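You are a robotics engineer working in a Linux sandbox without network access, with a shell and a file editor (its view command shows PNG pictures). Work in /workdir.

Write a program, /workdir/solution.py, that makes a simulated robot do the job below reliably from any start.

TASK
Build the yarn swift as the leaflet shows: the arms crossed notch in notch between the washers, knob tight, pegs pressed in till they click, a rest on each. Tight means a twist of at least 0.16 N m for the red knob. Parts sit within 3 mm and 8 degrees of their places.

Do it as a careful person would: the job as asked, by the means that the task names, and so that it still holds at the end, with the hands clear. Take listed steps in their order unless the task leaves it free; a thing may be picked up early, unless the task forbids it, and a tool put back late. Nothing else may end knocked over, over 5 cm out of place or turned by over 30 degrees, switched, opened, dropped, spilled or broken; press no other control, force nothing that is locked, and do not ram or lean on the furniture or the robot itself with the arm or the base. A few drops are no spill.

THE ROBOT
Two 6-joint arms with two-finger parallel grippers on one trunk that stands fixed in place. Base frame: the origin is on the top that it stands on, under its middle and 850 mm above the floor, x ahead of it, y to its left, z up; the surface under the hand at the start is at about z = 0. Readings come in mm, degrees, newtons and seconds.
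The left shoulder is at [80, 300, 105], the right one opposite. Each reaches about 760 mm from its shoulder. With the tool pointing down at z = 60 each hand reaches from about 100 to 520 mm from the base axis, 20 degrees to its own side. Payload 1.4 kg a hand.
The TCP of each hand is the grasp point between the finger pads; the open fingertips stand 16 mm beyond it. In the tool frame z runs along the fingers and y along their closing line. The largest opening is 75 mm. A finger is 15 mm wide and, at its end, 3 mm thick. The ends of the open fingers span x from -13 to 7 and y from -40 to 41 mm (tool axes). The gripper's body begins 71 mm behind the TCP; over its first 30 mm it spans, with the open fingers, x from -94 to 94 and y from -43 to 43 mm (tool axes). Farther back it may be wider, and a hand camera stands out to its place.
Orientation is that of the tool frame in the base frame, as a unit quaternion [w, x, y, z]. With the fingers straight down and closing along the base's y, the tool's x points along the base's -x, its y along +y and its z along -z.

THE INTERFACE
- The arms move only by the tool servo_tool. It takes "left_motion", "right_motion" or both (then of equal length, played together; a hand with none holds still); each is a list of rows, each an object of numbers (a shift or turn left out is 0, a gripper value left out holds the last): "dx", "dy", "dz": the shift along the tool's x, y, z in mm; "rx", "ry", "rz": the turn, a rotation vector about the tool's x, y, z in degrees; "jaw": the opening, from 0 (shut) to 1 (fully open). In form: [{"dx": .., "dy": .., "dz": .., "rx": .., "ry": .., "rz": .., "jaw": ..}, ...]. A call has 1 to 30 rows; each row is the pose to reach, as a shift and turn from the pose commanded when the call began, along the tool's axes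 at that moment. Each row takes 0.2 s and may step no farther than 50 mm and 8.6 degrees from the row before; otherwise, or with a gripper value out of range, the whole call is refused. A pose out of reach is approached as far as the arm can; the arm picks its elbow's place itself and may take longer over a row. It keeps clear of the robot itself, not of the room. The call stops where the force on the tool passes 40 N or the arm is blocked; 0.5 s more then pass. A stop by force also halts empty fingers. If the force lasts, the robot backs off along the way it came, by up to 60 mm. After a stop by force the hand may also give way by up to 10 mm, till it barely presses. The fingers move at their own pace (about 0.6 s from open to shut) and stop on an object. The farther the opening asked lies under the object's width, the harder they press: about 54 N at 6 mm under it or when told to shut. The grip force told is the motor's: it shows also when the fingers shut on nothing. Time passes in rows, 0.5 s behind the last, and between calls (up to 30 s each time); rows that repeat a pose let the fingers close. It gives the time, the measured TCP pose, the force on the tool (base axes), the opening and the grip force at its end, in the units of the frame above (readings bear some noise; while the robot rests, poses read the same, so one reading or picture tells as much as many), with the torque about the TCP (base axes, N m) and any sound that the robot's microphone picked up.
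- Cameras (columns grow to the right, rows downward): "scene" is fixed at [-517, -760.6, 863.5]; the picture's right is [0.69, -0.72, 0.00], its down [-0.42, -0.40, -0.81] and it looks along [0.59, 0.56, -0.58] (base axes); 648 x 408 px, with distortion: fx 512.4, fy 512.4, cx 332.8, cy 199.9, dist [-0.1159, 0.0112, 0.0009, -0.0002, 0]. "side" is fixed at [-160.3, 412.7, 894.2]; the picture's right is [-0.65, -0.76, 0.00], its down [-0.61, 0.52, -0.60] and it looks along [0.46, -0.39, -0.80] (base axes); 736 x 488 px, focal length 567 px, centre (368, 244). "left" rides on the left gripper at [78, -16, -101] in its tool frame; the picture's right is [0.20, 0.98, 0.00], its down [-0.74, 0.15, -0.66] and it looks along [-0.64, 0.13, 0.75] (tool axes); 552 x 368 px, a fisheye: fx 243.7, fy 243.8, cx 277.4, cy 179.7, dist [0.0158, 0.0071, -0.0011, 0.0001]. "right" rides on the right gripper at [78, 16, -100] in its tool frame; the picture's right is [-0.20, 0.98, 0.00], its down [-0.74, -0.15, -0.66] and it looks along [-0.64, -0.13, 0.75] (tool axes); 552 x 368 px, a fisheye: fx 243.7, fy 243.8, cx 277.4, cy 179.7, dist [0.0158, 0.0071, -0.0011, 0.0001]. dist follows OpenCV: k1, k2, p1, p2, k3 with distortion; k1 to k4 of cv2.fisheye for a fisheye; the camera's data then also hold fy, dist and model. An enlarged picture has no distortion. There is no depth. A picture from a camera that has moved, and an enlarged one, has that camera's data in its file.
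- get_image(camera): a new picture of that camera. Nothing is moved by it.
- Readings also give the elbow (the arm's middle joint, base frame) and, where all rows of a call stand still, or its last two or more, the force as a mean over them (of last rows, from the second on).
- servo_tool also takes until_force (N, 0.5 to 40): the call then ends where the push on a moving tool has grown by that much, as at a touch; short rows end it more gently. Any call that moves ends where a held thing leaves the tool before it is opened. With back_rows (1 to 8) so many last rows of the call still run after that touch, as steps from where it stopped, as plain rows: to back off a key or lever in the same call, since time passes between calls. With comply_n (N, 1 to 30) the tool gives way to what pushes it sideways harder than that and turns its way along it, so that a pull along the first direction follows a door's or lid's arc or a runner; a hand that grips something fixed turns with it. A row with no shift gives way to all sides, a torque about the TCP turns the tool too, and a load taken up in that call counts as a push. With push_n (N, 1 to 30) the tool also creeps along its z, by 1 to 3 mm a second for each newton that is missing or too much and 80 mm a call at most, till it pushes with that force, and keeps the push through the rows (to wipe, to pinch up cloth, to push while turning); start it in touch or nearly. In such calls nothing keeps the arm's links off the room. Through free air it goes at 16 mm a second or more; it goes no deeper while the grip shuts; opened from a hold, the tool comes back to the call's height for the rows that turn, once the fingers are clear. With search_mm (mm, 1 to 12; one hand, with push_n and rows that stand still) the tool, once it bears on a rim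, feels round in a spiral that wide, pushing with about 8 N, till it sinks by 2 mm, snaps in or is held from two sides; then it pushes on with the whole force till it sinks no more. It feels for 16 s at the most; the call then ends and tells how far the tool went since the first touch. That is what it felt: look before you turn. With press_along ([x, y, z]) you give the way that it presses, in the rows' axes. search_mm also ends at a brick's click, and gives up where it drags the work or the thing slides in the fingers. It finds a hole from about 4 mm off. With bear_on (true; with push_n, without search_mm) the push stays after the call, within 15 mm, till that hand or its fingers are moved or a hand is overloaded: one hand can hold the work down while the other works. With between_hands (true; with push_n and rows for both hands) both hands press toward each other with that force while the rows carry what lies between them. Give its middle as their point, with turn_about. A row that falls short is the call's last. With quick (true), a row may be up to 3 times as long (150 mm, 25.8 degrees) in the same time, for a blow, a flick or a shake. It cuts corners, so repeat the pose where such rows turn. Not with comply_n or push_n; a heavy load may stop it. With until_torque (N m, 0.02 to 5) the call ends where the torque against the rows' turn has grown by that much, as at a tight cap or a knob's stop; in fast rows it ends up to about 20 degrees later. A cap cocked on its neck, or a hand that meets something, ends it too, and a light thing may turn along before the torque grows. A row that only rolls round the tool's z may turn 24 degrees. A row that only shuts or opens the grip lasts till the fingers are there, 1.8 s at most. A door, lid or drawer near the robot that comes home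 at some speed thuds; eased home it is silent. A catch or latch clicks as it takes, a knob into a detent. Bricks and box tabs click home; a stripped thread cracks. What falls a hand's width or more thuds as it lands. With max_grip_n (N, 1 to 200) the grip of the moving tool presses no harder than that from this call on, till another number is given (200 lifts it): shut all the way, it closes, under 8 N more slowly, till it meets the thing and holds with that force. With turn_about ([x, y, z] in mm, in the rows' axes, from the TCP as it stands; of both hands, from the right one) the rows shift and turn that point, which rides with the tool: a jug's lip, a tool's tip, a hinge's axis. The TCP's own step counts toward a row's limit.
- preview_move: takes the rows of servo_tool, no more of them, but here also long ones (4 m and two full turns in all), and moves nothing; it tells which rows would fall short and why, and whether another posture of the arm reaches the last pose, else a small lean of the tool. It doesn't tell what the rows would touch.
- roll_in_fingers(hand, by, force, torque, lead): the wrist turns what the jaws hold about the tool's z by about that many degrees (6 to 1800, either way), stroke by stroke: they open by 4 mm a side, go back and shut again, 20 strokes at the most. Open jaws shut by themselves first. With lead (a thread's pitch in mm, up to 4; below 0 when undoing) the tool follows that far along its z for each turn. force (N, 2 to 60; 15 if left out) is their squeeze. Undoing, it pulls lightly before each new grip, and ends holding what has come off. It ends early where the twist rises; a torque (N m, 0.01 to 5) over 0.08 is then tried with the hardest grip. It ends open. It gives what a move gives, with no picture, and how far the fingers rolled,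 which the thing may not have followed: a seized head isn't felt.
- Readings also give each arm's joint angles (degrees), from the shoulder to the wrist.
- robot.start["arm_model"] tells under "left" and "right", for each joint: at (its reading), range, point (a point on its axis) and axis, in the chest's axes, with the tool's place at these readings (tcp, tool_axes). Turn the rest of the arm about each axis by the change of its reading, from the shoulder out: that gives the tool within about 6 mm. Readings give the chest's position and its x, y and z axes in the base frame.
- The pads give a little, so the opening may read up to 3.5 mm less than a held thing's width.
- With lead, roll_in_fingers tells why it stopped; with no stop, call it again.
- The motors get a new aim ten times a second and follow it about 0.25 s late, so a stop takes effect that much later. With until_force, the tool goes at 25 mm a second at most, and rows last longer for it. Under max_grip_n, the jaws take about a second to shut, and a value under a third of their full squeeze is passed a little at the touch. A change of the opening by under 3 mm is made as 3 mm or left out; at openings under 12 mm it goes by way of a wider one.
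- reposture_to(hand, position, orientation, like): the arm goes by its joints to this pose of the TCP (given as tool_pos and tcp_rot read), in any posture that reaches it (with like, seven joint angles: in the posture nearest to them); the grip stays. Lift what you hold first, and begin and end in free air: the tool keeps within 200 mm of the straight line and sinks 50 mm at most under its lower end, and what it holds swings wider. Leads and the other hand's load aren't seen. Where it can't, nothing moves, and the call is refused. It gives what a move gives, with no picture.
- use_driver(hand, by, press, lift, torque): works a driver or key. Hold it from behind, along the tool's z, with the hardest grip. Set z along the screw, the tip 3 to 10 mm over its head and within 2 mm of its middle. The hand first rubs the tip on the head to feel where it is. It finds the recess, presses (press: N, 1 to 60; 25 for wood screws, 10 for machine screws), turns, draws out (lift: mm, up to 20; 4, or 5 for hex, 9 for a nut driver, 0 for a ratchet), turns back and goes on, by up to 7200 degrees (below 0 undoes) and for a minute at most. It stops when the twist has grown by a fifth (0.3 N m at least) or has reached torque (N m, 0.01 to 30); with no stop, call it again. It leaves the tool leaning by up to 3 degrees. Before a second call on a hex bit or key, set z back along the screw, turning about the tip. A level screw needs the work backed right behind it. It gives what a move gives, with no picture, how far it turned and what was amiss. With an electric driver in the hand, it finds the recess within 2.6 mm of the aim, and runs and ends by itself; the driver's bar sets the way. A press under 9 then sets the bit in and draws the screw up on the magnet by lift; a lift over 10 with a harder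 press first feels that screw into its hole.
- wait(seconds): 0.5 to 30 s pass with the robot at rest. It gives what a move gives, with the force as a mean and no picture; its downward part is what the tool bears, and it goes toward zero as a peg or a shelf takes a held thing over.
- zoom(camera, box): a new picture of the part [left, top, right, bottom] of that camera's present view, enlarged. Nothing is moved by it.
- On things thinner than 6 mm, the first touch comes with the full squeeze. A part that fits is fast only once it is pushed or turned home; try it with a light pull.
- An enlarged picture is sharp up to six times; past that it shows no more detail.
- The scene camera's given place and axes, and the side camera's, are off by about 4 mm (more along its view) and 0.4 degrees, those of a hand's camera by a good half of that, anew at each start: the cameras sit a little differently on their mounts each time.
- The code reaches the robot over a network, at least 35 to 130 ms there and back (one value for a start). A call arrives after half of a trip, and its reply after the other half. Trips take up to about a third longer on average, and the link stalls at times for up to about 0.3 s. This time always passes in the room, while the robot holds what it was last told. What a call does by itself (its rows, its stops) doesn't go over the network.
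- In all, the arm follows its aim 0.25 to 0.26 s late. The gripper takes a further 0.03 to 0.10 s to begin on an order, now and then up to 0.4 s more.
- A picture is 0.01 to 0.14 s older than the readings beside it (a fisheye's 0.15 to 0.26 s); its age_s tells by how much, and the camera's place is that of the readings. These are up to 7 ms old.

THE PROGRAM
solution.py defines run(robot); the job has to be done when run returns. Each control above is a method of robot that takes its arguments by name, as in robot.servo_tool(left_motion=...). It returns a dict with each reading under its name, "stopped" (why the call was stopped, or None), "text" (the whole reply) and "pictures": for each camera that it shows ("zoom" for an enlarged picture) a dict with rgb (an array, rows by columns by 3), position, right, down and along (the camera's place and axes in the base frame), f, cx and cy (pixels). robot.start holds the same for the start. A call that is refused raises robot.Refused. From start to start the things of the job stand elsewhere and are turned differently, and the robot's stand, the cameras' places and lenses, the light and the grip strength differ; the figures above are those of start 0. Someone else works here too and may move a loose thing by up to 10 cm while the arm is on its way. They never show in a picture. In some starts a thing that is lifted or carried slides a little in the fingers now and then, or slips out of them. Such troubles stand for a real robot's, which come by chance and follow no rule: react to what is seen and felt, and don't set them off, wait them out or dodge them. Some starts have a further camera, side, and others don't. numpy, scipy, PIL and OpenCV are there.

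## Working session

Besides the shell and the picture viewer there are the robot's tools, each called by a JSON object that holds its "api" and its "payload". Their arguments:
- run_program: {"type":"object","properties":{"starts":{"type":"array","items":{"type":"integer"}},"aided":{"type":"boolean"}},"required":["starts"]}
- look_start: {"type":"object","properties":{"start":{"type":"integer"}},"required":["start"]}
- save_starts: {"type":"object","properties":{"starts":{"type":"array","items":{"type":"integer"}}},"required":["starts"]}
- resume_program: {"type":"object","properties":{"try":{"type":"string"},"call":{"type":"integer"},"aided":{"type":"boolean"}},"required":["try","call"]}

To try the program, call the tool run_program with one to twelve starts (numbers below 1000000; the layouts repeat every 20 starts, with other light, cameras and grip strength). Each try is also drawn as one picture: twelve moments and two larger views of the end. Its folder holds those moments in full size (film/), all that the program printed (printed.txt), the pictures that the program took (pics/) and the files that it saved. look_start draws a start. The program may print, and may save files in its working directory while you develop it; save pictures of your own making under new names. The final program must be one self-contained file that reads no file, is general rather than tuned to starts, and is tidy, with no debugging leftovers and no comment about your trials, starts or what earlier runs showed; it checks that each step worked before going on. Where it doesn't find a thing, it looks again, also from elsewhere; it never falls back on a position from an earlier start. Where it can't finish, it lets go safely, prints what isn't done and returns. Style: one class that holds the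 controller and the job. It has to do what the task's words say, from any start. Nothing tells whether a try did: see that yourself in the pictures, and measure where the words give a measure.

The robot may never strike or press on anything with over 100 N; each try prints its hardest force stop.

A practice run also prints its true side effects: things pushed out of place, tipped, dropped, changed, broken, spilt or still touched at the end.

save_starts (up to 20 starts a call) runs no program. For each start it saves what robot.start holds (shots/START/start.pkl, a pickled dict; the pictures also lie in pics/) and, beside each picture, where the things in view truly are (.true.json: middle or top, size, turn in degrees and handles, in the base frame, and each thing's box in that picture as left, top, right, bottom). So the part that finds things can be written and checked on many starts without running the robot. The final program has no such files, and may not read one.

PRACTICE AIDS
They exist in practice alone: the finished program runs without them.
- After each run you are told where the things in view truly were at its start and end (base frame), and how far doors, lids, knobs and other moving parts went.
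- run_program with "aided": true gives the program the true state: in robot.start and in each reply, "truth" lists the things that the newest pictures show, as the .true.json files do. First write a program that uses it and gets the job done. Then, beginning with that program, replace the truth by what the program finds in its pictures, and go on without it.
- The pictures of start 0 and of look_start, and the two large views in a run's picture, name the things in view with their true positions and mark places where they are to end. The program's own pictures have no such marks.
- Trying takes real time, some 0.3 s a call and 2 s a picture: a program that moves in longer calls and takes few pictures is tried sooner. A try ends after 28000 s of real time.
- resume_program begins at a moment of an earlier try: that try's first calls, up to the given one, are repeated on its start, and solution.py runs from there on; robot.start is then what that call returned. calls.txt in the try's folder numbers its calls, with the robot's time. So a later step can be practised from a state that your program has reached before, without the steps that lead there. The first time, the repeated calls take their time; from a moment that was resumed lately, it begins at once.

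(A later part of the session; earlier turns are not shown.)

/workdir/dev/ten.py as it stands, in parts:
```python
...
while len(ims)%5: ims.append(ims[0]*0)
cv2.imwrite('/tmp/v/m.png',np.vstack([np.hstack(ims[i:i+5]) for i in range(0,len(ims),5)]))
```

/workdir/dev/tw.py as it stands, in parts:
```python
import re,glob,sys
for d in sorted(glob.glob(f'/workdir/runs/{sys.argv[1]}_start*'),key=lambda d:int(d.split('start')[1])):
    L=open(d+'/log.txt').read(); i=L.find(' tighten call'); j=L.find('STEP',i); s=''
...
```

{"api": "run_program", "payload": {"starts": [80,81,82,83,84,85,86,87,88,89], "aided": false}}

```text
start 80: the program ran to its end; ended at 1035 s after 533 calls; force stops 0; side effects: none; picture: runs/034_start80/film.png
truly, at the start (base frame, mm): swift base middle [285.0, -20.0, 50.0], turned 0.0 degrees; dark swift arm middle [320.0, 285.0, 17.0], turned -90.0 degrees; nylon washer middle [251.0, 373.0, 13.0], turned -90.0 degrees; yarn rest middle [265.0, -226.0, 16.0], turned -90.0 degrees; yarn rest middle [265.0, -290.0, 16.0], turned -90.0 degrees; pale swift arm middle [395.0, 285.0, 17.0], turned -90.0 degrees; nylon washer middle [254.0, 288.0, 13.0], turned -18.0 degrees; yarn rest middle [265.0, -354.0, 16.0], turned -90.0 degrees; yarn rest middle [258.0, -409.0, 16.0], turned -15.0 degrees; swift peg middle [345.0, -226.0, 67.0], turned -90.0 degrees; swift peg middle [345.0, -290.0, 67.0], turned -90.0 degrees; swift peg middle [345.0, -354.0, 67.0], turned -90.0 degrees; swift peg middle [345.0, -418.0, 67.0], turned -90.0 degrees; red knob middle [235.0, 195.0, 20.0], turned -90.0 degrees; peg board middle [305.0, -322.0, 14.0], turned -90.0 degrees; arm board middle [305.0, 285.0, 4.0], turned -90.0 degrees
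truly, at the end (base frame, mm): swift base middle [285.0, -20.0, 50.0], turned 0.0 degrees; dark swift arm middle [285.0, -20.0, 68.0], turned -71.0 degrees; nylon washer middle [285.0, -20.0, 81.0], turned -150.0 degrees; yarn rest middle [391.0, 19.0, 84.0], turned 51.0 degrees; yarn rest middle [248.0, 86.0, 85.0], turned 69.0 degrees; pale swift arm middle [285.0, -20.0, 68.0], turned 20.0 degrees; nylon washer middle [285.0, -20.0, 55.0], turned 114.0 degrees; yarn rest middle [322.0, -126.0, 85.0], turned 97.0 degrees; yarn rest middle [180.0, -59.0, 86.0], turned 49.0 degrees; swift peg middle [391.0, 20.0, 115.0], turned 89.0 degrees; swift peg middle [322.0, -126.0, 116.0], turned 14.0 degrees; swift peg middle [248.0, 86.0, 116.0], turned -156.0 degrees; swift peg middle [180.0, -59.0, 117.0], turned -46.0 degrees; red knob middle [285.0, -20.0, 98.0], turned -138.0 degrees; peg board middle [305.0, -322.0, 14.0], turned -90.0 degrees; arm board middle [305.0, 285.0, 4.0], turned -90.0 degrees
truly, parts that move: eyelet press ram slides from 0 (shut) to 22 (open) mm: -0 at the start, -0 to -0 on the way, -0 at the end; work table second drawer slides from 0 (shut) to 296 (open) mm: 0 at the start, 0 to 0 on the way, 0 at the end; eyelet press lever turns from 0 (shut) to 50 (open) degrees: -0 at the start, -0 to -0 on the way, -0 at the end; parcel scale tare button slides from 0 (shut) to 2 (open) mm: -0 at the start, -0 to -0 on the way, -0 at the end

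start 81: the program ran to its end; ended at 1254 s after 618 calls; force stops 0; side effects: none; picture: runs/034_start81/film.png
truly, at the start (base frame, mm): swift base middle [285.0, -20.0, 50.0], turned 0.0 degrees; dark swift arm middle [320.0, 285.0, 17.0], turned -90.0 degrees; nylon washer middle [235.0, 375.0, 13.0], turned -90.0 degrees; yarn rest middle [265.0, -226.0, 16.0], turned -90.0 degrees; yarn rest middle [265.0, -290.0, 16.0], turned -90.0 degrees; pale swift arm middle [395.0, 285.0, 17.0], turned -90.0 degrees; nylon washer middle [223.0, 273.0, 13.0], turned -109.0 degrees; yarn rest middle [265.0, -354.0, 16.0], turned -90.0 degrees; yarn rest middle [265.0, -418.0, 16.0], turned -90.0 degrees; swift peg middle [345.0, -226.0, 67.0], turned -90.0 degrees; swift peg middle [345.0, -290.0, 67.0], turned -90.0 degrees; swift peg middle [345.0, -354.0, 67.0], turned -90.0 degrees; swift peg middle [345.0, -418.0, 67.0], turned -90.0 degrees; red knob middle [235.0, 195.0, 20.0], turned -90.0 degrees; peg board middle [305.0, -322.0, 14.0], turned -90.0 degrees; arm board middle [305.0, 285.0, 4.0], turned -90.0 degrees
truly, at the end (base frame, mm): swift base middle [285.0, -20.0, 50.0], turned 0.0 degrees; dark swift arm middle [285.0, -20.0, 68.0], turned -70.0 degrees; nylon washer middle [285.0, -20.0, 82.0], turned -171.0 degrees; yarn rest middle [390.0, 21.0, 84.0], turned 58.0 degrees; yarn rest middle [246.0, 85.0, 85.0], turned 69.0 degrees; pale swift arm middle [285.0, -20.0, 68.0], turned 22.0 degrees; nylon washer middle [285.0, -20.0, 55.0], turned 54.0 degrees; yarn rest middle [324.0, -126.0, 85.0], turned 80.0 degrees; yarn rest middle [181.0, -62.0, 86.0], turned -34.0 degrees; swift peg middle [181.0, -62.0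, 116.0], turned -86.0 degrees; swift peg middle [324.0, -126.0, 116.0], turned 21.0 degrees; swift peg middle [246.0, 85.0, 116.0], turned -147.0 degrees; swift peg middle [390.0, 21.0, 115.0], turned 137.0 degrees; red knob middle [285.0, -20.0, 98.0], turned -117.0 degrees; peg board middle [305.0, -322.0, 14.0], turned -90.0 degrees; arm board middle [305.0, 285.0, 4.0], turned -90.0 degrees
truly, parts that move: eyelet press ram slides from 0 (shut) to 22 (open) mm: -0 at the start, -0 to -0 on the way, -0 at the end; parcel scale tare button slides from 0 (shut) to 2 (open) mm: -0 at the start, -0 to -0 on the way, -0 at the end; eyelet press lever turns from 0 (shut) to 50 (open) degrees: -0 at the start, -0 to -0 on the way, -0 at the end

start 82: the program ran to its end; ended at 1046 s after 536 calls; force stops 0; side effects: none; picture: runs/034_start82/film.png
truly, at the start (base frame, mm): swift base middle [285.0, -20.0, 50.0], turned 0.0 degrees; dark swift arm middle [305.0, 289.0, 17.0], turned -90.0 degrees; nylon washer middle [235.0, 375.0, 13.0], turned -90.0 degrees; yarn rest middle [265.0, -226.0, 16.0], turned -90.0 degrees; yarn rest middle [265.0, -290.0, 16.0], turned -90.0 degrees; pale swift arm middle [395.0, 285.0, 17.0], turned -90.0 degrees; nylon washer middle [247.0, 277.0, 13.0], turned 148.0 degrees; yarn rest middle [265.0, -354.0, 16.0], turned -90.0 degrees; yarn rest middle [275.0, -418.0, 16.0], turned -94.0 degrees; swift peg middle [345.0, -226.0, 67.0], turned -90.0 degrees; swift peg middle [345.0, -290.0, 67.0], turned -90.0 degrees; swift peg middle [345.0, -354.0, 67.0], turned -90.0 degrees; swift peg middle [345.0, -418.0, 67.0], turned -90.0 degrees; red knob middle [235.0, 195.0, 20.0], turned -90.0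 degrees; peg board middle [305.0, -322.0, 14.0], turned -90.0 degrees; arm board middle [305.0, 285.0, 4.0], turned -90.0 degrees
truly, at the end (base frame, mm): swift base middle [285.0, -20.0, 50.0], turned 0.0 degrees; dark swift arm middle [285.0, -20.0, 68.0], turned -65.0 degrees; nylon washer middle [285.0, -20.0, 82.0], turned -165.0 degrees; yarn rest middle [386.0, 29.0, 84.0], turned 69.0 degrees; yarn rest middle [238.0, 82.0, 85.0], turned 74.0 degrees; pale swift arm middle [285.0, -20.0, 68.0], turned 26.0 degrees; nylon washer middle [285.0, -20.0, 55.0], turned 3.0 degrees; yarn rest middle [332.0, -123.0, 85.0], turned 62.0 degrees; yarn rest middle [185.0, -70.0, 86.0], turned -51.0 degrees; swift peg middle [185.0, -70.0, 116.0], turned -87.0 degrees; swift peg middle [332.0, -122.0, 116.0], turned 20.0 degrees; swift peg middle [238.0, 82.0, 116.0], turned -157.0 degrees; swift peg middle [387.0, 29.0, 115.0], turned 143.0 degrees; red knob middle [285.0, -20.0, 98.0], turned -132.0 degrees; arm board middle [305.0, 285.0, 4.0], turned -90.0 degrees; peg board middle [305.0, -322.0, 14.0], turned -90.0 degrees
truly, parts that move: label printer power switch turns from -7 (shut) to 7 (open) degrees: -7 at the start, -7 to -7 on the way, -7 at the end; eyelet press ram slides from 0 (shut) to 22 (open) mm: -0 at the start, -0 to -0 on the way, -0 at the end; work table second drawer slides from 0 (shut) to 296 (open) mm: 0 at the start, 0 to 0 on the way, 0 at the end; parcel scale tare button slides from 0 (shut) to 2 (open) mm: -0 at the start, -0 to -0 on the way, -0 at the end; eyelet press lever turns from 0 (shut) to 50 (open) degrees: -0 at the start, -0 to -0 on the way, -0 at the end

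start 83: the program ran to its end; ended at 1197 s after 576 calls; force stops 0; side effects: none; picture: runs/034_start83/film.png
truly, at the start (base frame, mm): swift base middle [280.0, -25.0, 50.0], turned -2.0 degrees; dark swift arm middle [320.0, 285.0, 17.0], turned -90.0 degrees; nylon washer middle [235.0, 360.0, 13.0], turned 119.0 degrees; yarn rest middle [268.0, -224.0, 16.0], turned -93.0 degrees; yarn rest middle [264.0, -288.0, 16.0], turned -93.0 degrees; pale swift arm middle [395.0, 285.0, 17.0], turned -90.0 degrees; nylon washer middle [235.0, 285.0, 13.0], turned -90.0 degrees; yarn rest middle [261.0, -352.0, 16.0], turned -93.0 degrees; yarn rest middle [257.0, -416.0, 16.0], turned -93.0 degrees; swift peg middle [348.0, -229.0, 67.0], turned -93.0 degrees; swift peg middle [344.0, -293.0, 67.0], turned -93.0 degrees; swift peg middle [340.0, -357.0, 67.0], turned -93.0 degrees; swift peg middle [337.0, -421.0, 67.0], turned -93.0 degrees; red knob middle [235.0, 195.0, 20.0], turned -90.0 degrees; peg board middle [302.0, -323.0, 14.0], turned -93.0 degrees; arm board middle [305.0, 285.0, 4.0], turned -90.0 degrees
truly, at the end (base frame, mm): swift base middle [280.0, -25.0, 50.0], turned -2.0 degrees; dark swift arm middle [281.0, -25.0, 68.0], turned -118.0 degrees; nylon washer middle [280.0, -25.0, 82.0], turned -3.0 degrees; yarn rest middle [381.0, -77.0, 84.0], turned 11.0 degrees; yarn rest middle [333.0, 75.0, 85.0], turned 101.0 degrees; pale swift arm middle [281.0, -25.0, 68.0], turned -27.0 degrees; nylon washer middle [280.0, -25.0, 55.0], turned 128.0 degrees; yarn rest middle [182.0, 26.0, 86.0], turned -86.0 degrees; yarn rest middle [229.0, -123.0, 85.0], turned 1.0 degrees; swift peg middle [334.0, 74.0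, 116.0], turned 123.0 degrees; swift peg middle [228.0, -124.0, 116.0], turned -32.0 degrees; swift peg middle [182.0, 26.0, 116.0], turned -109.0 degrees; swift peg middle [381.0, -77.0, 116.0], turned 86.0 degrees; red knob middle [280.0, -25.0, 98.0], turned -143.0 degrees; peg board middle [302.0, -322.0, 14.0], turned -93.0 degrees; arm board middle [305.0, 285.0, 4.0], turned -90.0 degrees
truly, parts that move: label printer power switch turns from -7 (shut) to 7 (open) degrees: -7 at the start, -7 to -7 on the way, -7 at the end; eyelet press ram slides from 0 (shut) to 22 (open) mm: -0 at the start, -0 to -0 on the way, -0 at the end; work table second drawer slides from 0 (shut) to 296 (open) mm: 0 at the start, 0 to 0 on the way, 0 at the end; eyelet press lever turns from 0 (shut) to 50 (open) degrees: -0 at the start, -0 to -0 on the way, -0 at the end

start 84: the program ran to its end; ended at 1102 s after 552 calls; force stops 0; side effects: none; picture: runs/034_start84/film.png
truly, at the start (base frame, mm): swift base middle [274.0, -35.0, 50.0], turned 8.0 degrees; dark swift arm middle [320.0, 285.0, 17.0], turned -90.0 degrees; nylon washer middle [235.0, 375.0, 13.0], turned -90.0 degrees; yarn rest middle [247.0, -214.0, 16.0], turned 102.0 degrees; yarn rest middle [247.0, -292.0, 16.0], turned -21.0 degrees; pale swift arm middle [395.0, 285.0, 17.0], turned -90.0 degrees; nylon washer middle [235.0, 285.0, 13.0], turned -90.0 degrees; yarn rest middle [265.0, -354.0, 16.0], turned -90.0 degrees; yarn rest middle [265.0, -418.0, 16.0], turned -90.0 degrees; swift peg middle [345.0, -226.0, 67.0], turned -90.0 degrees; swift peg middle [345.0, -290.0, 67.0], turned -90.0 degrees; swift peg middle [345.0, -354.0, 67.0], turned -90.0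 degrees; swift peg middle [345.0, -418.0, 67.0], turned -90.0 degrees; red knob middle [218.0, 197.0, 20.0], turned -171.0 degrees; peg board middle [305.0, -322.0, 14.0], turned -90.0 degrees; arm board middle [305.0, 285.0, 4.0], turned -90.0 degrees
truly, at the end (base frame, mm): swift base middle [274.0, -35.0, 50.0], turned 8.0 degrees; dark swift arm middle [275.0, -35.0, 68.0], turned -68.0 degrees; nylon washer middle [274.0, -35.0, 82.0], turned -153.0 degrees; yarn rest middle [378.0, 10.0, 84.0], turned -54.0 degrees; yarn rest middle [232.0, 69.0, 85.0], turned -145.0 degrees; pale swift arm middle [275.0, -35.0, 68.0], turned 24.0 degrees; nylon washer middle [274.0, -35.0, 55.0], turned 46.0 degrees; yarn rest middle [318.0, -139.0, 85.0], turned 66.0 degrees; yarn rest middle [172.0, -80.0, 85.0], turned -31.0 degrees; swift peg middle [172.0, -80.0, 116.0], turned -87.0 degrees; swift peg middle [317.0, -139.0, 116.0], turned 11.0 degrees; swift peg middle [232.0, 69.0, 116.0], turned -150.0 degrees; swift peg middle [378.0, 10.0, 115.0], turned 143.0 degrees; red knob middle [274.0, -35.0, 98.0], turned 133.0 degrees; peg board middle [306.0, -322.0, 14.0], turned -90.0 degrees; arm board middle [305.0, 285.0, 4.0], turned -90.0 degrees
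truly, parts that move: eyelet press ram slides from 0 (shut) to 22 (open) mm: -0 at the start, -0 to -0 on the way, -0 at the end; work table second drawer slides from 0 (shut) to 296 (open) mm: 0 at the start, 0 to 0 on the way, 0 at the end; eyelet press lever turns from 0 (shut) to 50 (open) degrees: -0 at the start, -0 to -0 on the way, -0 at the end

start 85: the program ran to its end; ended at 1068 s after 540 calls; force stops 0; side effects: none; picture: runs/034_start85/film.png
truly, at the start (base frame, mm): swift base middle [285.0, -20.0, 50.0], turned 0.0 degrees; dark swift arm middle [321.0, 285.0, 17.0], turned -89.0 degrees; nylon washer middle [225.0, 352.0, 13.0], turned 27.0 degrees; yarn rest middle [284.0, -227.0, 16.0], turned -5.0 degrees; yarn rest middle [265.0, -290.0, 16.0], turned -90.0 degrees; pale swift arm middle [396.0, 286.0, 17.0], turned -89.0 degrees; nylon washer middle [236.0, 284.0, 13.0], turned -89.0 degrees; yarn rest middle [265.0, -354.0, 16.0], turned -90.0 degrees; yarn rest middle [280.0, -434.0, 16.0], turned -134.0 degrees; swift peg middle [345.0, -226.0, 67.0], turned -90.0 degrees; swift peg middle [345.0, -290.0, 67.0], turned -90.0 degrees; swift peg middle [345.0, -354.0, 67.0], turned -90.0 degrees; swift peg middle [345.0, -418.0, 67.0], turned -90.0 degrees; red knob middle [237.0, 194.0, 20.0], turned -89.0 degrees; arm board middle [306.0, 285.0, 4.0], turned -89.0 degrees; peg board middle [305.0, -322.0, 14.0], turned -90.0 degrees
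truly, at the end (base frame, mm): swift base middle [285.0, -20.0, 50.0], turned 0.0 degrees; dark swift arm middle [285.0, -20.0, 68.0], turned -57.0 degrees; nylon washer middle [285.0, -20.0, 82.0], turned -37.0 degrees; yarn rest middle [379.0, 42.0, 84.0], turned 178.0 degrees; yarn rest middle [223.0, 74.0, 85.0], turned 84.0 degrees; pale swift arm middle [285.0, -20.0, 68.0], turned 34.0 degrees; nylon washer middle [284.0, -20.0, 55.0], turned 0.0 degrees; yarn rest middle [348.0, -114.0, 85.0], turned 75.0 degrees; yarn rest middle [192.0, -82.0, 86.0], turned -61.0 degrees; swift peg middle [379.0, 43.0, 115.0], turned 104.0 degrees; swift peg middle [348.0, -114.0, 116.0], turned 26.0 degrees; swift peg middle [224.0, 74.0, 117.0], turned -148.0 degrees; swift peg middle [192.0, -82.0, 116.0], turned -32.0 degrees; red knob middle [285.0, -20.0, 98.0], turned -127.0 degrees; peg board middle [305.0, -322.0, 14.0], turned -90.0 degrees; arm board middle [306.0, 285.0, 4.0], turned -89.0 degrees
truly, parts that move: label printer power switch turns from -7 (shut) to 7 (open) degrees: -7 at the start, -7 to -7 on the way, -7 at the end; eyelet press ram slides from 0 (shut) to 22 (open) mm: -0 at the start, -0 to -0 on the way, -0 at the end; work table second drawer slides from 0 (shut) to 296 (open) mm: 0 at the start, 0 to 0 on the way, 0 at the end; eyelet press lever turns from 0 (shut) to 50 (open) degrees: -0 at the start, -0 to -0 on the way, -0 at the end; parcel scale tare button slides from 0 (shut) to 2 (open) mm: -0 at the start, -0 to -0 on the way, -0 at the end

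start 86: the program ran to its end; ended at 1141 s after 557 calls; force stops 0; side effects: none; picture: runs/034_start86/film.png
truly, at the start (base frame, mm): swift base middle [285.0, -20.0, 50.0], turned 0.0 degrees; dark swift arm middle [321.0, 300.0, 17.0], turned -93.0 degrees; nylon washer middle [229.0, 340.0, 13.0], turned 113.0 degrees; yarn rest middle [265.0, -226.0, 16.0], turned -90.0 degrees; yarn rest middle [281.0, -296.0, 16.0], turned -177.0 degrees; pale swift arm middle [395.0, 285.0, 17.0], turned -90.0 degrees; nylon washer middle [235.0, 285.0, 13.0], turned -90.0 degrees; yarn rest middle [265.0, -354.0, 16.0], turned -90.0 degrees; yarn rest middle [265.0, -418.0, 16.0], turned -90.0 degrees; swift peg middle [345.0, -226.0, 67.0], turned -90.0 degrees; swift peg middle [345.0, -290.0, 67.0], turned -90.0 degrees; swift peg middle [345.0, -354.0, 67.0], turned -90.0 degrees; swift peg middle [345.0, -418.0, 67.0], turned -90.0 degrees; red knob middle [235.0, 195.0, 20.0], turned -90.0 degrees; peg board middle [305.0, -322.0, 14.0], turned -90.0 degrees; arm board middle [305.0, 285.0, 4.0], turned -90.0 degrees
truly, at the end (base frame, mm): swift base middle [285.0, -20.0, 50.0], turned -1.0 degrees; dark swift arm middle [285.0, -20.0, 68.0], turned 111.0 degrees; nylon washer middle [285.0, -20.0, 81.0], turned 54.0 degrees; yarn rest middle [389.0, 22.0, 84.0], turned 69.0 degrees; yarn rest middle [245.0, 84.0, 85.0], turned -11.0 degrees; pale swift arm middle [285.0, -20.0, 68.0], turned 22.0 degrees; nylon washer middle [284.0, -20.0, 55.0], turned 164.0 degrees; yarn rest middle [325.0, -126.0, 85.0], turned 79.0 degrees; yarn rest middle [182.0, -63.0, 86.0], turned -42.0 degrees; swift peg middle [325.0, -125.0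, 116.0], turned -4.0 degrees; swift peg middle [182.0, -63.0, 116.0], turned -79.0 degrees; swift peg middle [390.0, 22.0, 115.0], turned 126.0 degrees; swift peg middle [245.0, 85.0, 116.0], turned -140.0 degrees; red knob middle [285.0, -20.0, 98.0], turned -127.0 degrees; arm board middle [305.0, 285.0, 4.0], turned -90.0 degrees; peg board middle [305.0, -322.0, 14.0], turned -90.0 degrees
truly, parts that move: eyelet press ram slides from 0 (shut) to 22 (open) mm: -0 at the start, -0 to -0 on the way, -0 at the end; parcel scale tare button slides from 0 (shut) to 2 (open) mm: -0 at the start, -0 to -0 on the way, -0 at the end; eyelet press lever turns from 0 (shut) to 50 (open) degrees: -0 at the start, -0 to -0 on the way, -0 at the end

start 87: the program ran to its end; ended at 1231 s after 610 calls; force stops 0; side effects: none; picture: runs/034_start87/film.png
truly, at the start (base frame, mm): swift base middle [275.0, -21.0, 50.0], turned -1.0 degrees; dark swift arm middle [320.0, 285.0, 17.0], turned -90.0 degrees; nylon washer middle [230.0, 348.0, 13.0], turned 2.0 degrees; yarn rest middle [265.0, -226.0, 16.0], turned -90.0 degrees; yarn rest middle [265.0, -290.0, 16.0], turned -90.0 degrees; pale swift arm middle [395.0, 285.0, 17.0], turned -90.0 degrees; nylon washer middle [235.0, 285.0, 13.0], turned -90.0 degrees; yarn rest middle [265.0, -354.0, 16.0], turned -90.0 degrees; yarn rest middle [265.0, -418.0, 16.0], turned -90.0 degrees; swift peg middle [345.0, -226.0, 67.0], turned -90.0 degrees; swift peg middle [345.0, -290.0, 67.0], turned -90.0 degrees; swift peg middle [345.0, -354.0, 67.0], turned -90.0 degrees; swift peg middle [345.0, -418.0, 67.0], turned -90.0 degrees; red knob middle [222.0, 184.0, 20.0], turned -123.0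 degrees; peg board middle [305.0, -322.0, 14.0], turned -90.0 degrees; arm board middle [305.0, 285.0, 4.0], turned -90.0 degrees
truly, at the end (base frame, mm): swift base middle [274.0, -21.0, 50.0], turned -3.0 degrees; dark swift arm middle [274.0, -21.0, 68.0], turned -66.0 degrees; nylon washer middle [274.0, -21.0, 82.0], turned -54.0 degrees; yarn rest middle [376.0, 26.0, 84.0], turned 73.0 degrees; yarn rest middle [229.0, 82.0, 85.0], turned 85.0 degrees; pale swift arm middle [274.0, -21.0, 68.0], turned 25.0 degrees; nylon washer middle [274.0, -21.0, 55.0], turned 33.0 degrees; yarn rest middle [319.0, -124.0, 85.0], turned 67.0 degrees; yarn rest middle [172.0, -68.0, 86.0], turned -32.0 degrees; swift peg middle [377.0, 26.0, 115.0], turned 95.0 degrees; swift peg middle [320.0, -124.0, 116.0], turned 14.0 degrees; swift peg middle [229.0, 81.0, 116.0], turned -153.0 degrees; swift peg middle [173.0, -68.0, 116.0], turned -49.0 degrees; red knob middle [274.0, -21.0, 98.0], turned -172.0 degrees; peg board middle [305.0, -322.0, 14.0], turned -90.0 degrees; arm board middle [305.0, 285.0, 4.0], turned -90.0 degrees
truly, parts that move: eyelet press ram slides from 0 (shut) to 22 (open) mm: -0 at the start, -0 to -0 on the way, -0 at the end; work table second drawer slides from 0 (shut) to 296 (open) mm: 0 at the start, 0 to 0 on the way, 0 at the end; eyelet press lever turns from 0 (shut) to 50 (open) degrees: -0 at the start, -0 to -0 on the way, -0 at the end; parcel scale tare button slides from 0 (shut) to 2 (open) mm: -0 at the start, -0 to -0 on the way, -0 at the end

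start 88: the program ran to its end; ended at 1109 s after 569 calls; force stops 0; side effects: none; picture: runs/034_start88/film.png
truly, at the start (base frame, mm): swift base middle [276.0, -35.0, 50.0], turned -3.0 degrees; dark swift arm middle [320.0, 285.0, 17.0], turned -90.0 degrees; nylon washer middle [235.0, 375.0, 13.0], turned -90.0 degrees; yarn rest middle [265.0, -226.0, 16.0], turned -90.0 degrees; yarn rest middle [265.0, -290.0, 16.0], turned -90.0 degrees; pale swift arm middle [395.0, 285.0, 17.0], turned -90.0 degrees; nylon washer middle [250.0, 274.0, 13.0], turned -161.0 degrees; yarn rest middle [265.0, -354.0, 16.0], turned -90.0 degrees; yarn rest middle [265.0, -418.0, 16.0], turned -90.0 degrees; swift peg middle [345.0, -226.0, 67.0], turned -90.0 degrees; swift peg middle [345.0, -290.0, 67.0], turned -90.0 degrees; swift peg middle [345.0, -354.0, 67.0], turned -90.0 degrees; swift peg middle [345.0, -418.0, 67.0], turned -90.0 degrees; red knob middle [235.0, 195.0, 20.0], turned -90.0 degrees; peg board middle [305.0, -322.0, 14.0], turned -90.0 degrees; arm board middle [305.0, 285.0, 4.0], turned -90.0 degrees
truly, at the end (base frame, mm): swift base middle [276.0, -34.0, 50.0], turned -4.0 degrees; dark swift arm middle [277.0, -34.0, 68.0], turned -56.0 degrees; nylon washer middle [276.0, -34.0, 82.0], turned -158.0 degrees; yarn rest middle [369.0, 29.0, 84.0], turned 75.0 degrees; yarn rest middle [213.0, 58.0, 85.0], turned 87.0 degrees; pale swift arm middle [277.0, -34.0, 68.0], turned 34.0 degrees; nylon washer middle [276.0, -34.0, 55.0], turned 14.0 degrees; yarn rest middle [340.0, -127.0, 85.0], turned 90.0 degrees; yarn rest middle [185.0, -97.0, 86.0], turned -32.0 degrees; swift peg middle [184.0, -97.0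, 117.0], turned -68.0 degrees; swift peg middle [340.0, -127.0, 116.0], turned 32.0 degrees; swift peg middle [214.0, 58.0, 116.0], turned -146.0 degrees; swift peg middle [370.0, 30.0, 115.0], turned 142.0 degrees; red knob middle [276.0, -34.0, 98.0], turned -151.0 degrees; peg board middle [305.0, -322.0, 14.0], turned -90.0 degrees; arm board middle [305.0, 285.0, 4.0], turned -90.0 degrees
truly, parts that move: label printer power switch turns from -7 (shut) to 7 (open) degrees: -7 at the start, -7 to -7 on the way, -7 at the end; eyelet press ram slides from 0 (shut) to 22 (open) mm: -0 at the start, -0 to -0 on the way, -0 at the end; work table second drawer slides from 0 (shut) to 296 (open) mm: 0 at the start, 0 to 0 on the way, 0 at the end; parcel scale tare button slides from 0 (shut) to 2 (open) mm: -0 at the start, -0 to -0 on the way, -0 at the end; eyelet press lever turns from 0 (shut) to 50 (open) degrees: -0 at the start, -0 to -0 on the way, -0 at the end

start 89: the program ran to its end; ended at 1041 s after 530 calls; force stops 0; side effects: none; picture: runs/034_start89/film.png
truly, at the start (base frame, mm): swift base middle [285.0, -20.0, 50.0], turned 0.0 degrees; dark swift arm middle [320.0, 285.0, 17.0], turned -90.0 degrees; nylon washer middle [235.0, 375.0, 13.0], turned -90.0 degrees; yarn rest middle [249.0, -231.0, 16.0], turned -88.0 degrees; yarn rest middle [251.0, -295.0, 16.0], turned -88.0 degrees; pale swift arm middle [395.0, 285.0, 17.0], turned -90.0 degrees; nylon washer middle [235.0, 285.0, 13.0], turned -90.0 degrees; yarn rest middle [254.0, -358.0, 16.0], turned -88.0 degrees; yarn rest middle [256.0, -422.0, 16.0], turned -88.0 degrees; swift peg middle [329.0, -227.0, 67.0], turned -88.0 degrees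; swift peg middle [331.0, -291.0, 67.0], turned -88.0 degrees; swift peg middle [334.0, -355.0, 67.0], turned -88.0 degrees; swift peg middle [336.0, -419.0, 67.0], turned -88.0 degrees; red knob middle [235.0, 195.0, 20.0], turned -90.0 degrees; arm board middle [305.0, 285.0, 4.0], turned -90.0 degrees; peg board middle [292.0, -325.0, 14.0], turned -88.0 degrees
truly, at the end (base frame, mm): swift base middle [285.0, -20.0, 50.0], turned 0.0 degrees; dark swift arm middle [285.0, -20.0, 68.0], turned -54.0 degrees; nylon washer middle [285.0, -20.0, 81.0], turned -155.0 degrees; yarn rest middle [375.0, 48.0, 84.0], turned 69.0 degrees; yarn rest middle [219.0, 71.0, 85.0], turned 175.0 degrees; pale swift arm middle [285.0, -20.0, 68.0], turned 37.0 degrees; nylon washer middle [284.0, -20.0, 55.0], turned -13.0 degrees; yarn rest middle [352.0, -110.0, 85.0], turned 95.0 degrees; yarn rest middle [195.0, -87.0, 86.0], turned -14.0 degrees; swift peg middle [196.0, -87.0, 116.0], turned -61.0 degrees; swift peg middle [352.0, -110.0, 117.0], turned 52.0 degrees; swift peg middle [219.0, 71.0, 116.0], turned -127.0 degrees; swift peg middle [376.0, 48.0, 115.0], turned 161.0 degrees; red knob middle [285.0, -20.0, 98.0], turned -143.0 degrees; peg board middle [293.0, -325.0, 14.0], turned -88.0 degrees; arm board middle [305.0, 285.0, 4.0], turned -90.0 degrees
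truly, parts that move: eyelet press ram slides from 0 (shut) to 22 (open) mm: -0 at the start, -0 to -0 on the way, -0 at the end; work table second drawer slides from 0 (shut) to 296 (open) mm: 0 at the start, 0 to 0 on the way, 0 at the end; parcel scale tare button slides from 0 (shut) to 2 (open) mm: -0 at the start, -0 to -0 on the way, -0 at the end; eyelet press lever turns from 0 (shut) to 50 (open) degrees: -0 at the start, -0 to -0 on the way, -0 at the end
```

```bash
cd /workdir; for s in 80 81 82 83 84 85 86 87 88 89; do echo "$s: $(cat runs/034_start$s/printed.txt | head -3)"; done; ls runs/034_start80 runs/034_start80/film; tail -5 runs/034_start80/calls.txt
```

```text
80: 
81: 
82: 
83: 
84: 
85: 
86: 
87: 
88: 
89: 
runs/034_start80:
calls.txt
film
film.png
pics
printed.txt
solution.py

runs/034_start80/film:
00_0s.png
01_36s.png
02_80s.png
03_121s.png
04_174s.png
05_245s.png
06_343s.png
07_475s.png
08_654s.png
09_769s.png
10_916s.png
11_1035s.png
529 1026.2 s servo_tool
530 1027.5 s servo_tool
531 1030.9 s servo_tool
532 1030.9 s get_image
533 1035.0 s servo_tool
```

View /workdir/runs/034_start81/film.png

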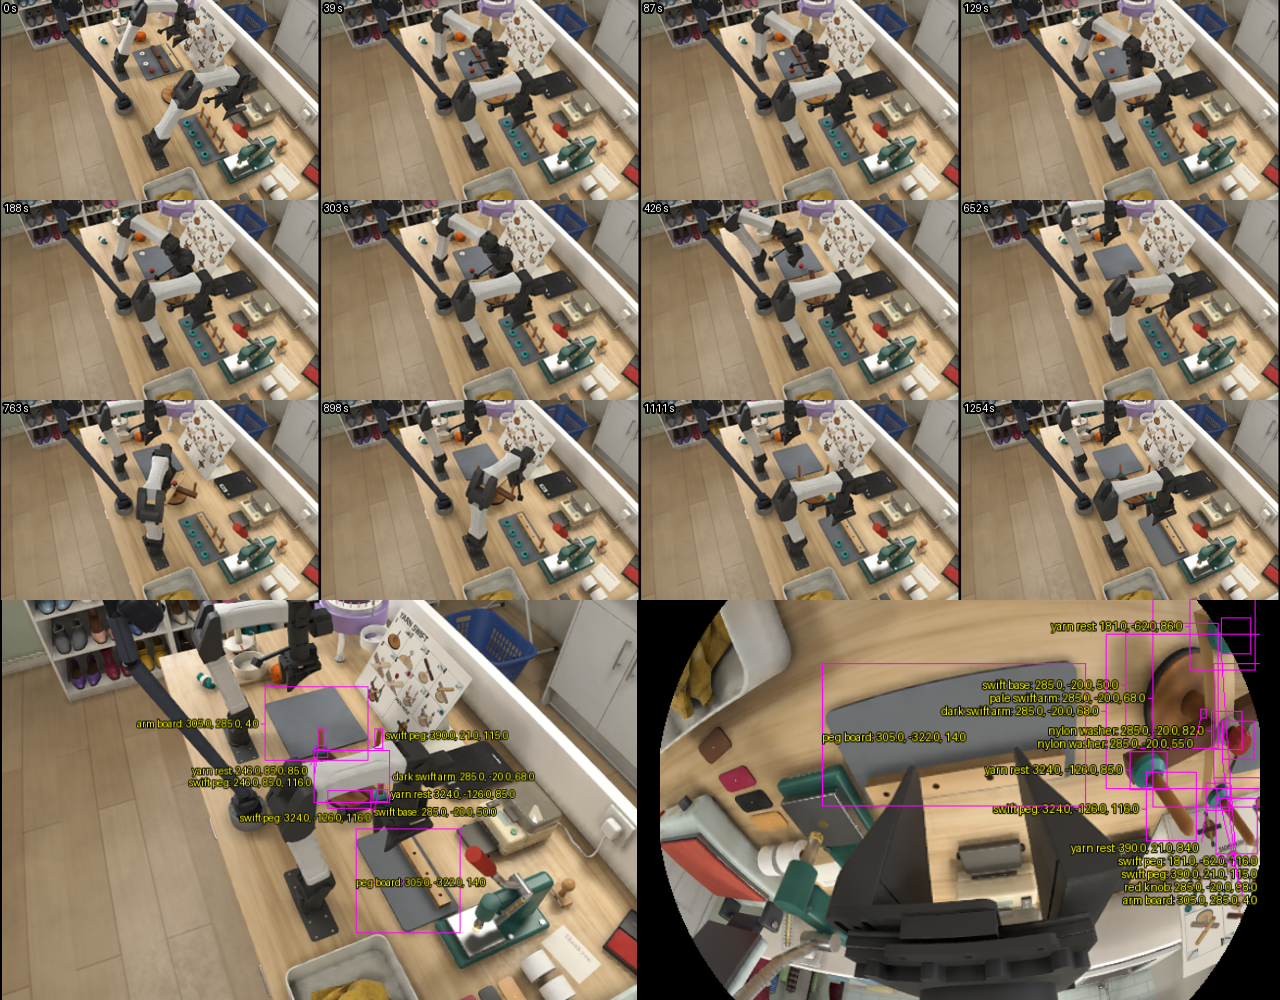

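```bash
cd /workdir && python3 - <<'E'
import pickle,glob,numpy as np
from types import SimpleNamespace
for d in sorted(glob.glob('runs/033_start*')):
    L=pickle.load(open(d+'/log.pkl','rb')); n0=[v[0] for v in L['saved'].values() if v[1]=='peg'][0]
    ys=[]
    for v in L['views']:
        if v['n']>=n0-2:
            T={o['name']:o for o in v['truth']}
            if 'red knob' in T and 'swift base' in T: ys.append((T['red knob']['yaw']-T['swift base']['yaw']+180)%360-180)
    print(d[-7:],len(ys),min(ys),max(ys),end=' | ')
print(); print([ (k,o[k]) for o in [T['red knob']] for k in o])
E
for s in 80 81 83 87; do echo $s; awk '{printf "%s", ($4=="servo_tool"?".":$4=="get_image"?"F":$4=="zoom"?"z":"R")}' runs/034_start$s/calls.txt; echo; done; ls runs/034_start81/pics | head -8
```

```text
start60 83 -138.0 -138.0 | start63 63 -141.0 -141.0 | start66 74 -123.0 -123.0 | start68 73 -158.0 -158.0 | start69 71 -158.0 -158.0 | start70 71 -156.0 -156.0 | start71 70 81.0 81.0 | start72 75 -179.0 -179.0 | start73 73 -152.0 -151.0 | start75 67 -144.0 -144.0 | 
[('name', 'red knob'), ('centre', [235.0, -62.0, 98.0]), ('size', [30.0, 30.0, 23.0]), ('yaw', -144.0), ('tilt', 0), ('foot_top_z', [87.0, 110.0])]
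80
..z.F.F...z.F.F..z.z.....F...z.z.............z..F.F..z.....F..z............z..F.F..z.....F..z........F........z..F.F..z.....F..z.z.......z..F.F.z.z.....F.z.z...z..F..F...z.z.................................................................R..........F.F.z.....F..z..z..z....F..F.......F..F.F.z.....F.....z...z..z.....F.F......F.F.z..z.....F..z....z..z.....F.F......F.F.F.z.z.....F....z.z.z..z......F.F.z.....F.z..............F.F.z.....F.z................F.F......F..F.z.....F.z...............F..F......F..F.z.z.....F.z..............F.
81
..z.F..z.F.F..z.z.....F...z..z.z..............z..F.F..z.z.....F..z................z..F.F..z.....F..z.........F..............F.z.....F...............F..z.........F.........z..F.F..z.....F..z.z......z..F.F...z.F.F.z.....F.z.z..z..F..F...z.z.................................................................R..........F.F.z.z.....F..z..z......F..F......F..F.F..z.z.....F.z..z..F..z.z..z..z......F.F......F.F...z..z.....F.....z.....z..z......F.F......F.F.F.z.....F.z.z..z......F.F.z.....F.z.................F.F...z.z.....F.z...............F..F......F..F.z.z.....F.z................F..F......F..F.z.z.....F.z..............F.
83
..z.F.F.F.F.F...z.F.F..z.z.....F..z...z.z.............z..F.F.F.z.....F.z................z..F.F...z.....F..z......F......z..F.F..z.z.....F..z..z......z..F.F.z.....F.z.z...z..F..F...z..z.................................................................R..........F.F.z.....F.z...z.z..z......F..F.......F..F.z.z.....F.....z.z..z......F...F......F..F.F.z.z.....F.z..z....F..F......F..F.F.z.....F..z.z..z.....F.F.z.....F.z..................F..F......F..F.z...z.....F.z...............F..F......F..F..z...z.....F.z...............F.F..F.F......F.F......F..F.z.z.....F.z..............F.
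87
..z.F..z.F.F.z...z.....F.z.z...........z..F.F..z.....F..z.................z..F.F.....z.....z.....F..z.....F..........z..F.F....z.....F....z.z.......z..F.F...z.....F..z..z..z..F..F.....z.z.................................................................R..........F.F..z.z.....F.....z....z..z..F.z....z.....z.z..z......F..F.......F..F.F..z.....F...z.....z.....z.z..z......F.F......F.F.z.....F.z...z..z......F.F......F.F.F.z.....F.z..z......F.F...z.z.....F.z..................F.F.z.....F.z.................F.z................F.F......F.F..z.....F..z...............F..F......F..F..z..z.....F.z..................F.
000_left.json
000_left.png
000_right.json
000_right.png
000_scene.json
000_scene.png
000_side.json
000_side.png
```

```bash
cd /workdir && cat > dev/pics.py <<'E'
# dev/pics.py run from to : montage of the pictures taken by calls from..to
import sys,glob,os,cv2,numpy as np
d=glob.glob(f'/workdir/runs/{sys.argv[1]}')[0]; a,b=int(sys.argv[2]),int(sys.argv[3]); S=int(sys.argv[4]) if len(sys.argv)>4 else 368
C=[l.split() for l in open(d+'/calls.txt')]; C=[c for c in C if c[-1] in('get_image','zoom')]
P=sorted(glob.glob(d+'/pics/*.png'),key=lambda p:int(os.path.basename(p).split('_')[0]))[-len(C):]
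ims=[]
for c,p in zip(C,P):
    if a<=int(c[0])<=b:
        im=cv2.imread(p); k=min(S*1.3/im.shape[1],S/im.shape[0]); im=cv2.resize(im,None,fx=k,fy=k,interpolation=cv2.INTER_AREA)
        o=np.zeros((S,int(S*1.3)+1,3),np.uint8); o[:im.shape[0],:im.shape[1]]=im; cv2.putText(o,c[0],(5,20),0,.7,(255,255,0),2); ims.append(o)
n=3 if S>300 else 4
while len(ims)%n: ims.append(ims[0]*0)
os.makedirs('/tmp/v',exist_ok=True); cv2.imwrite('/tmp/v/m.png',np.vstack([np.hstack(ims[i:i+n]) for i in range(0,len(ims),n)]))
E
python3 dev/pics.py 034_start81 94 222 250
```

```text
(no output)
```

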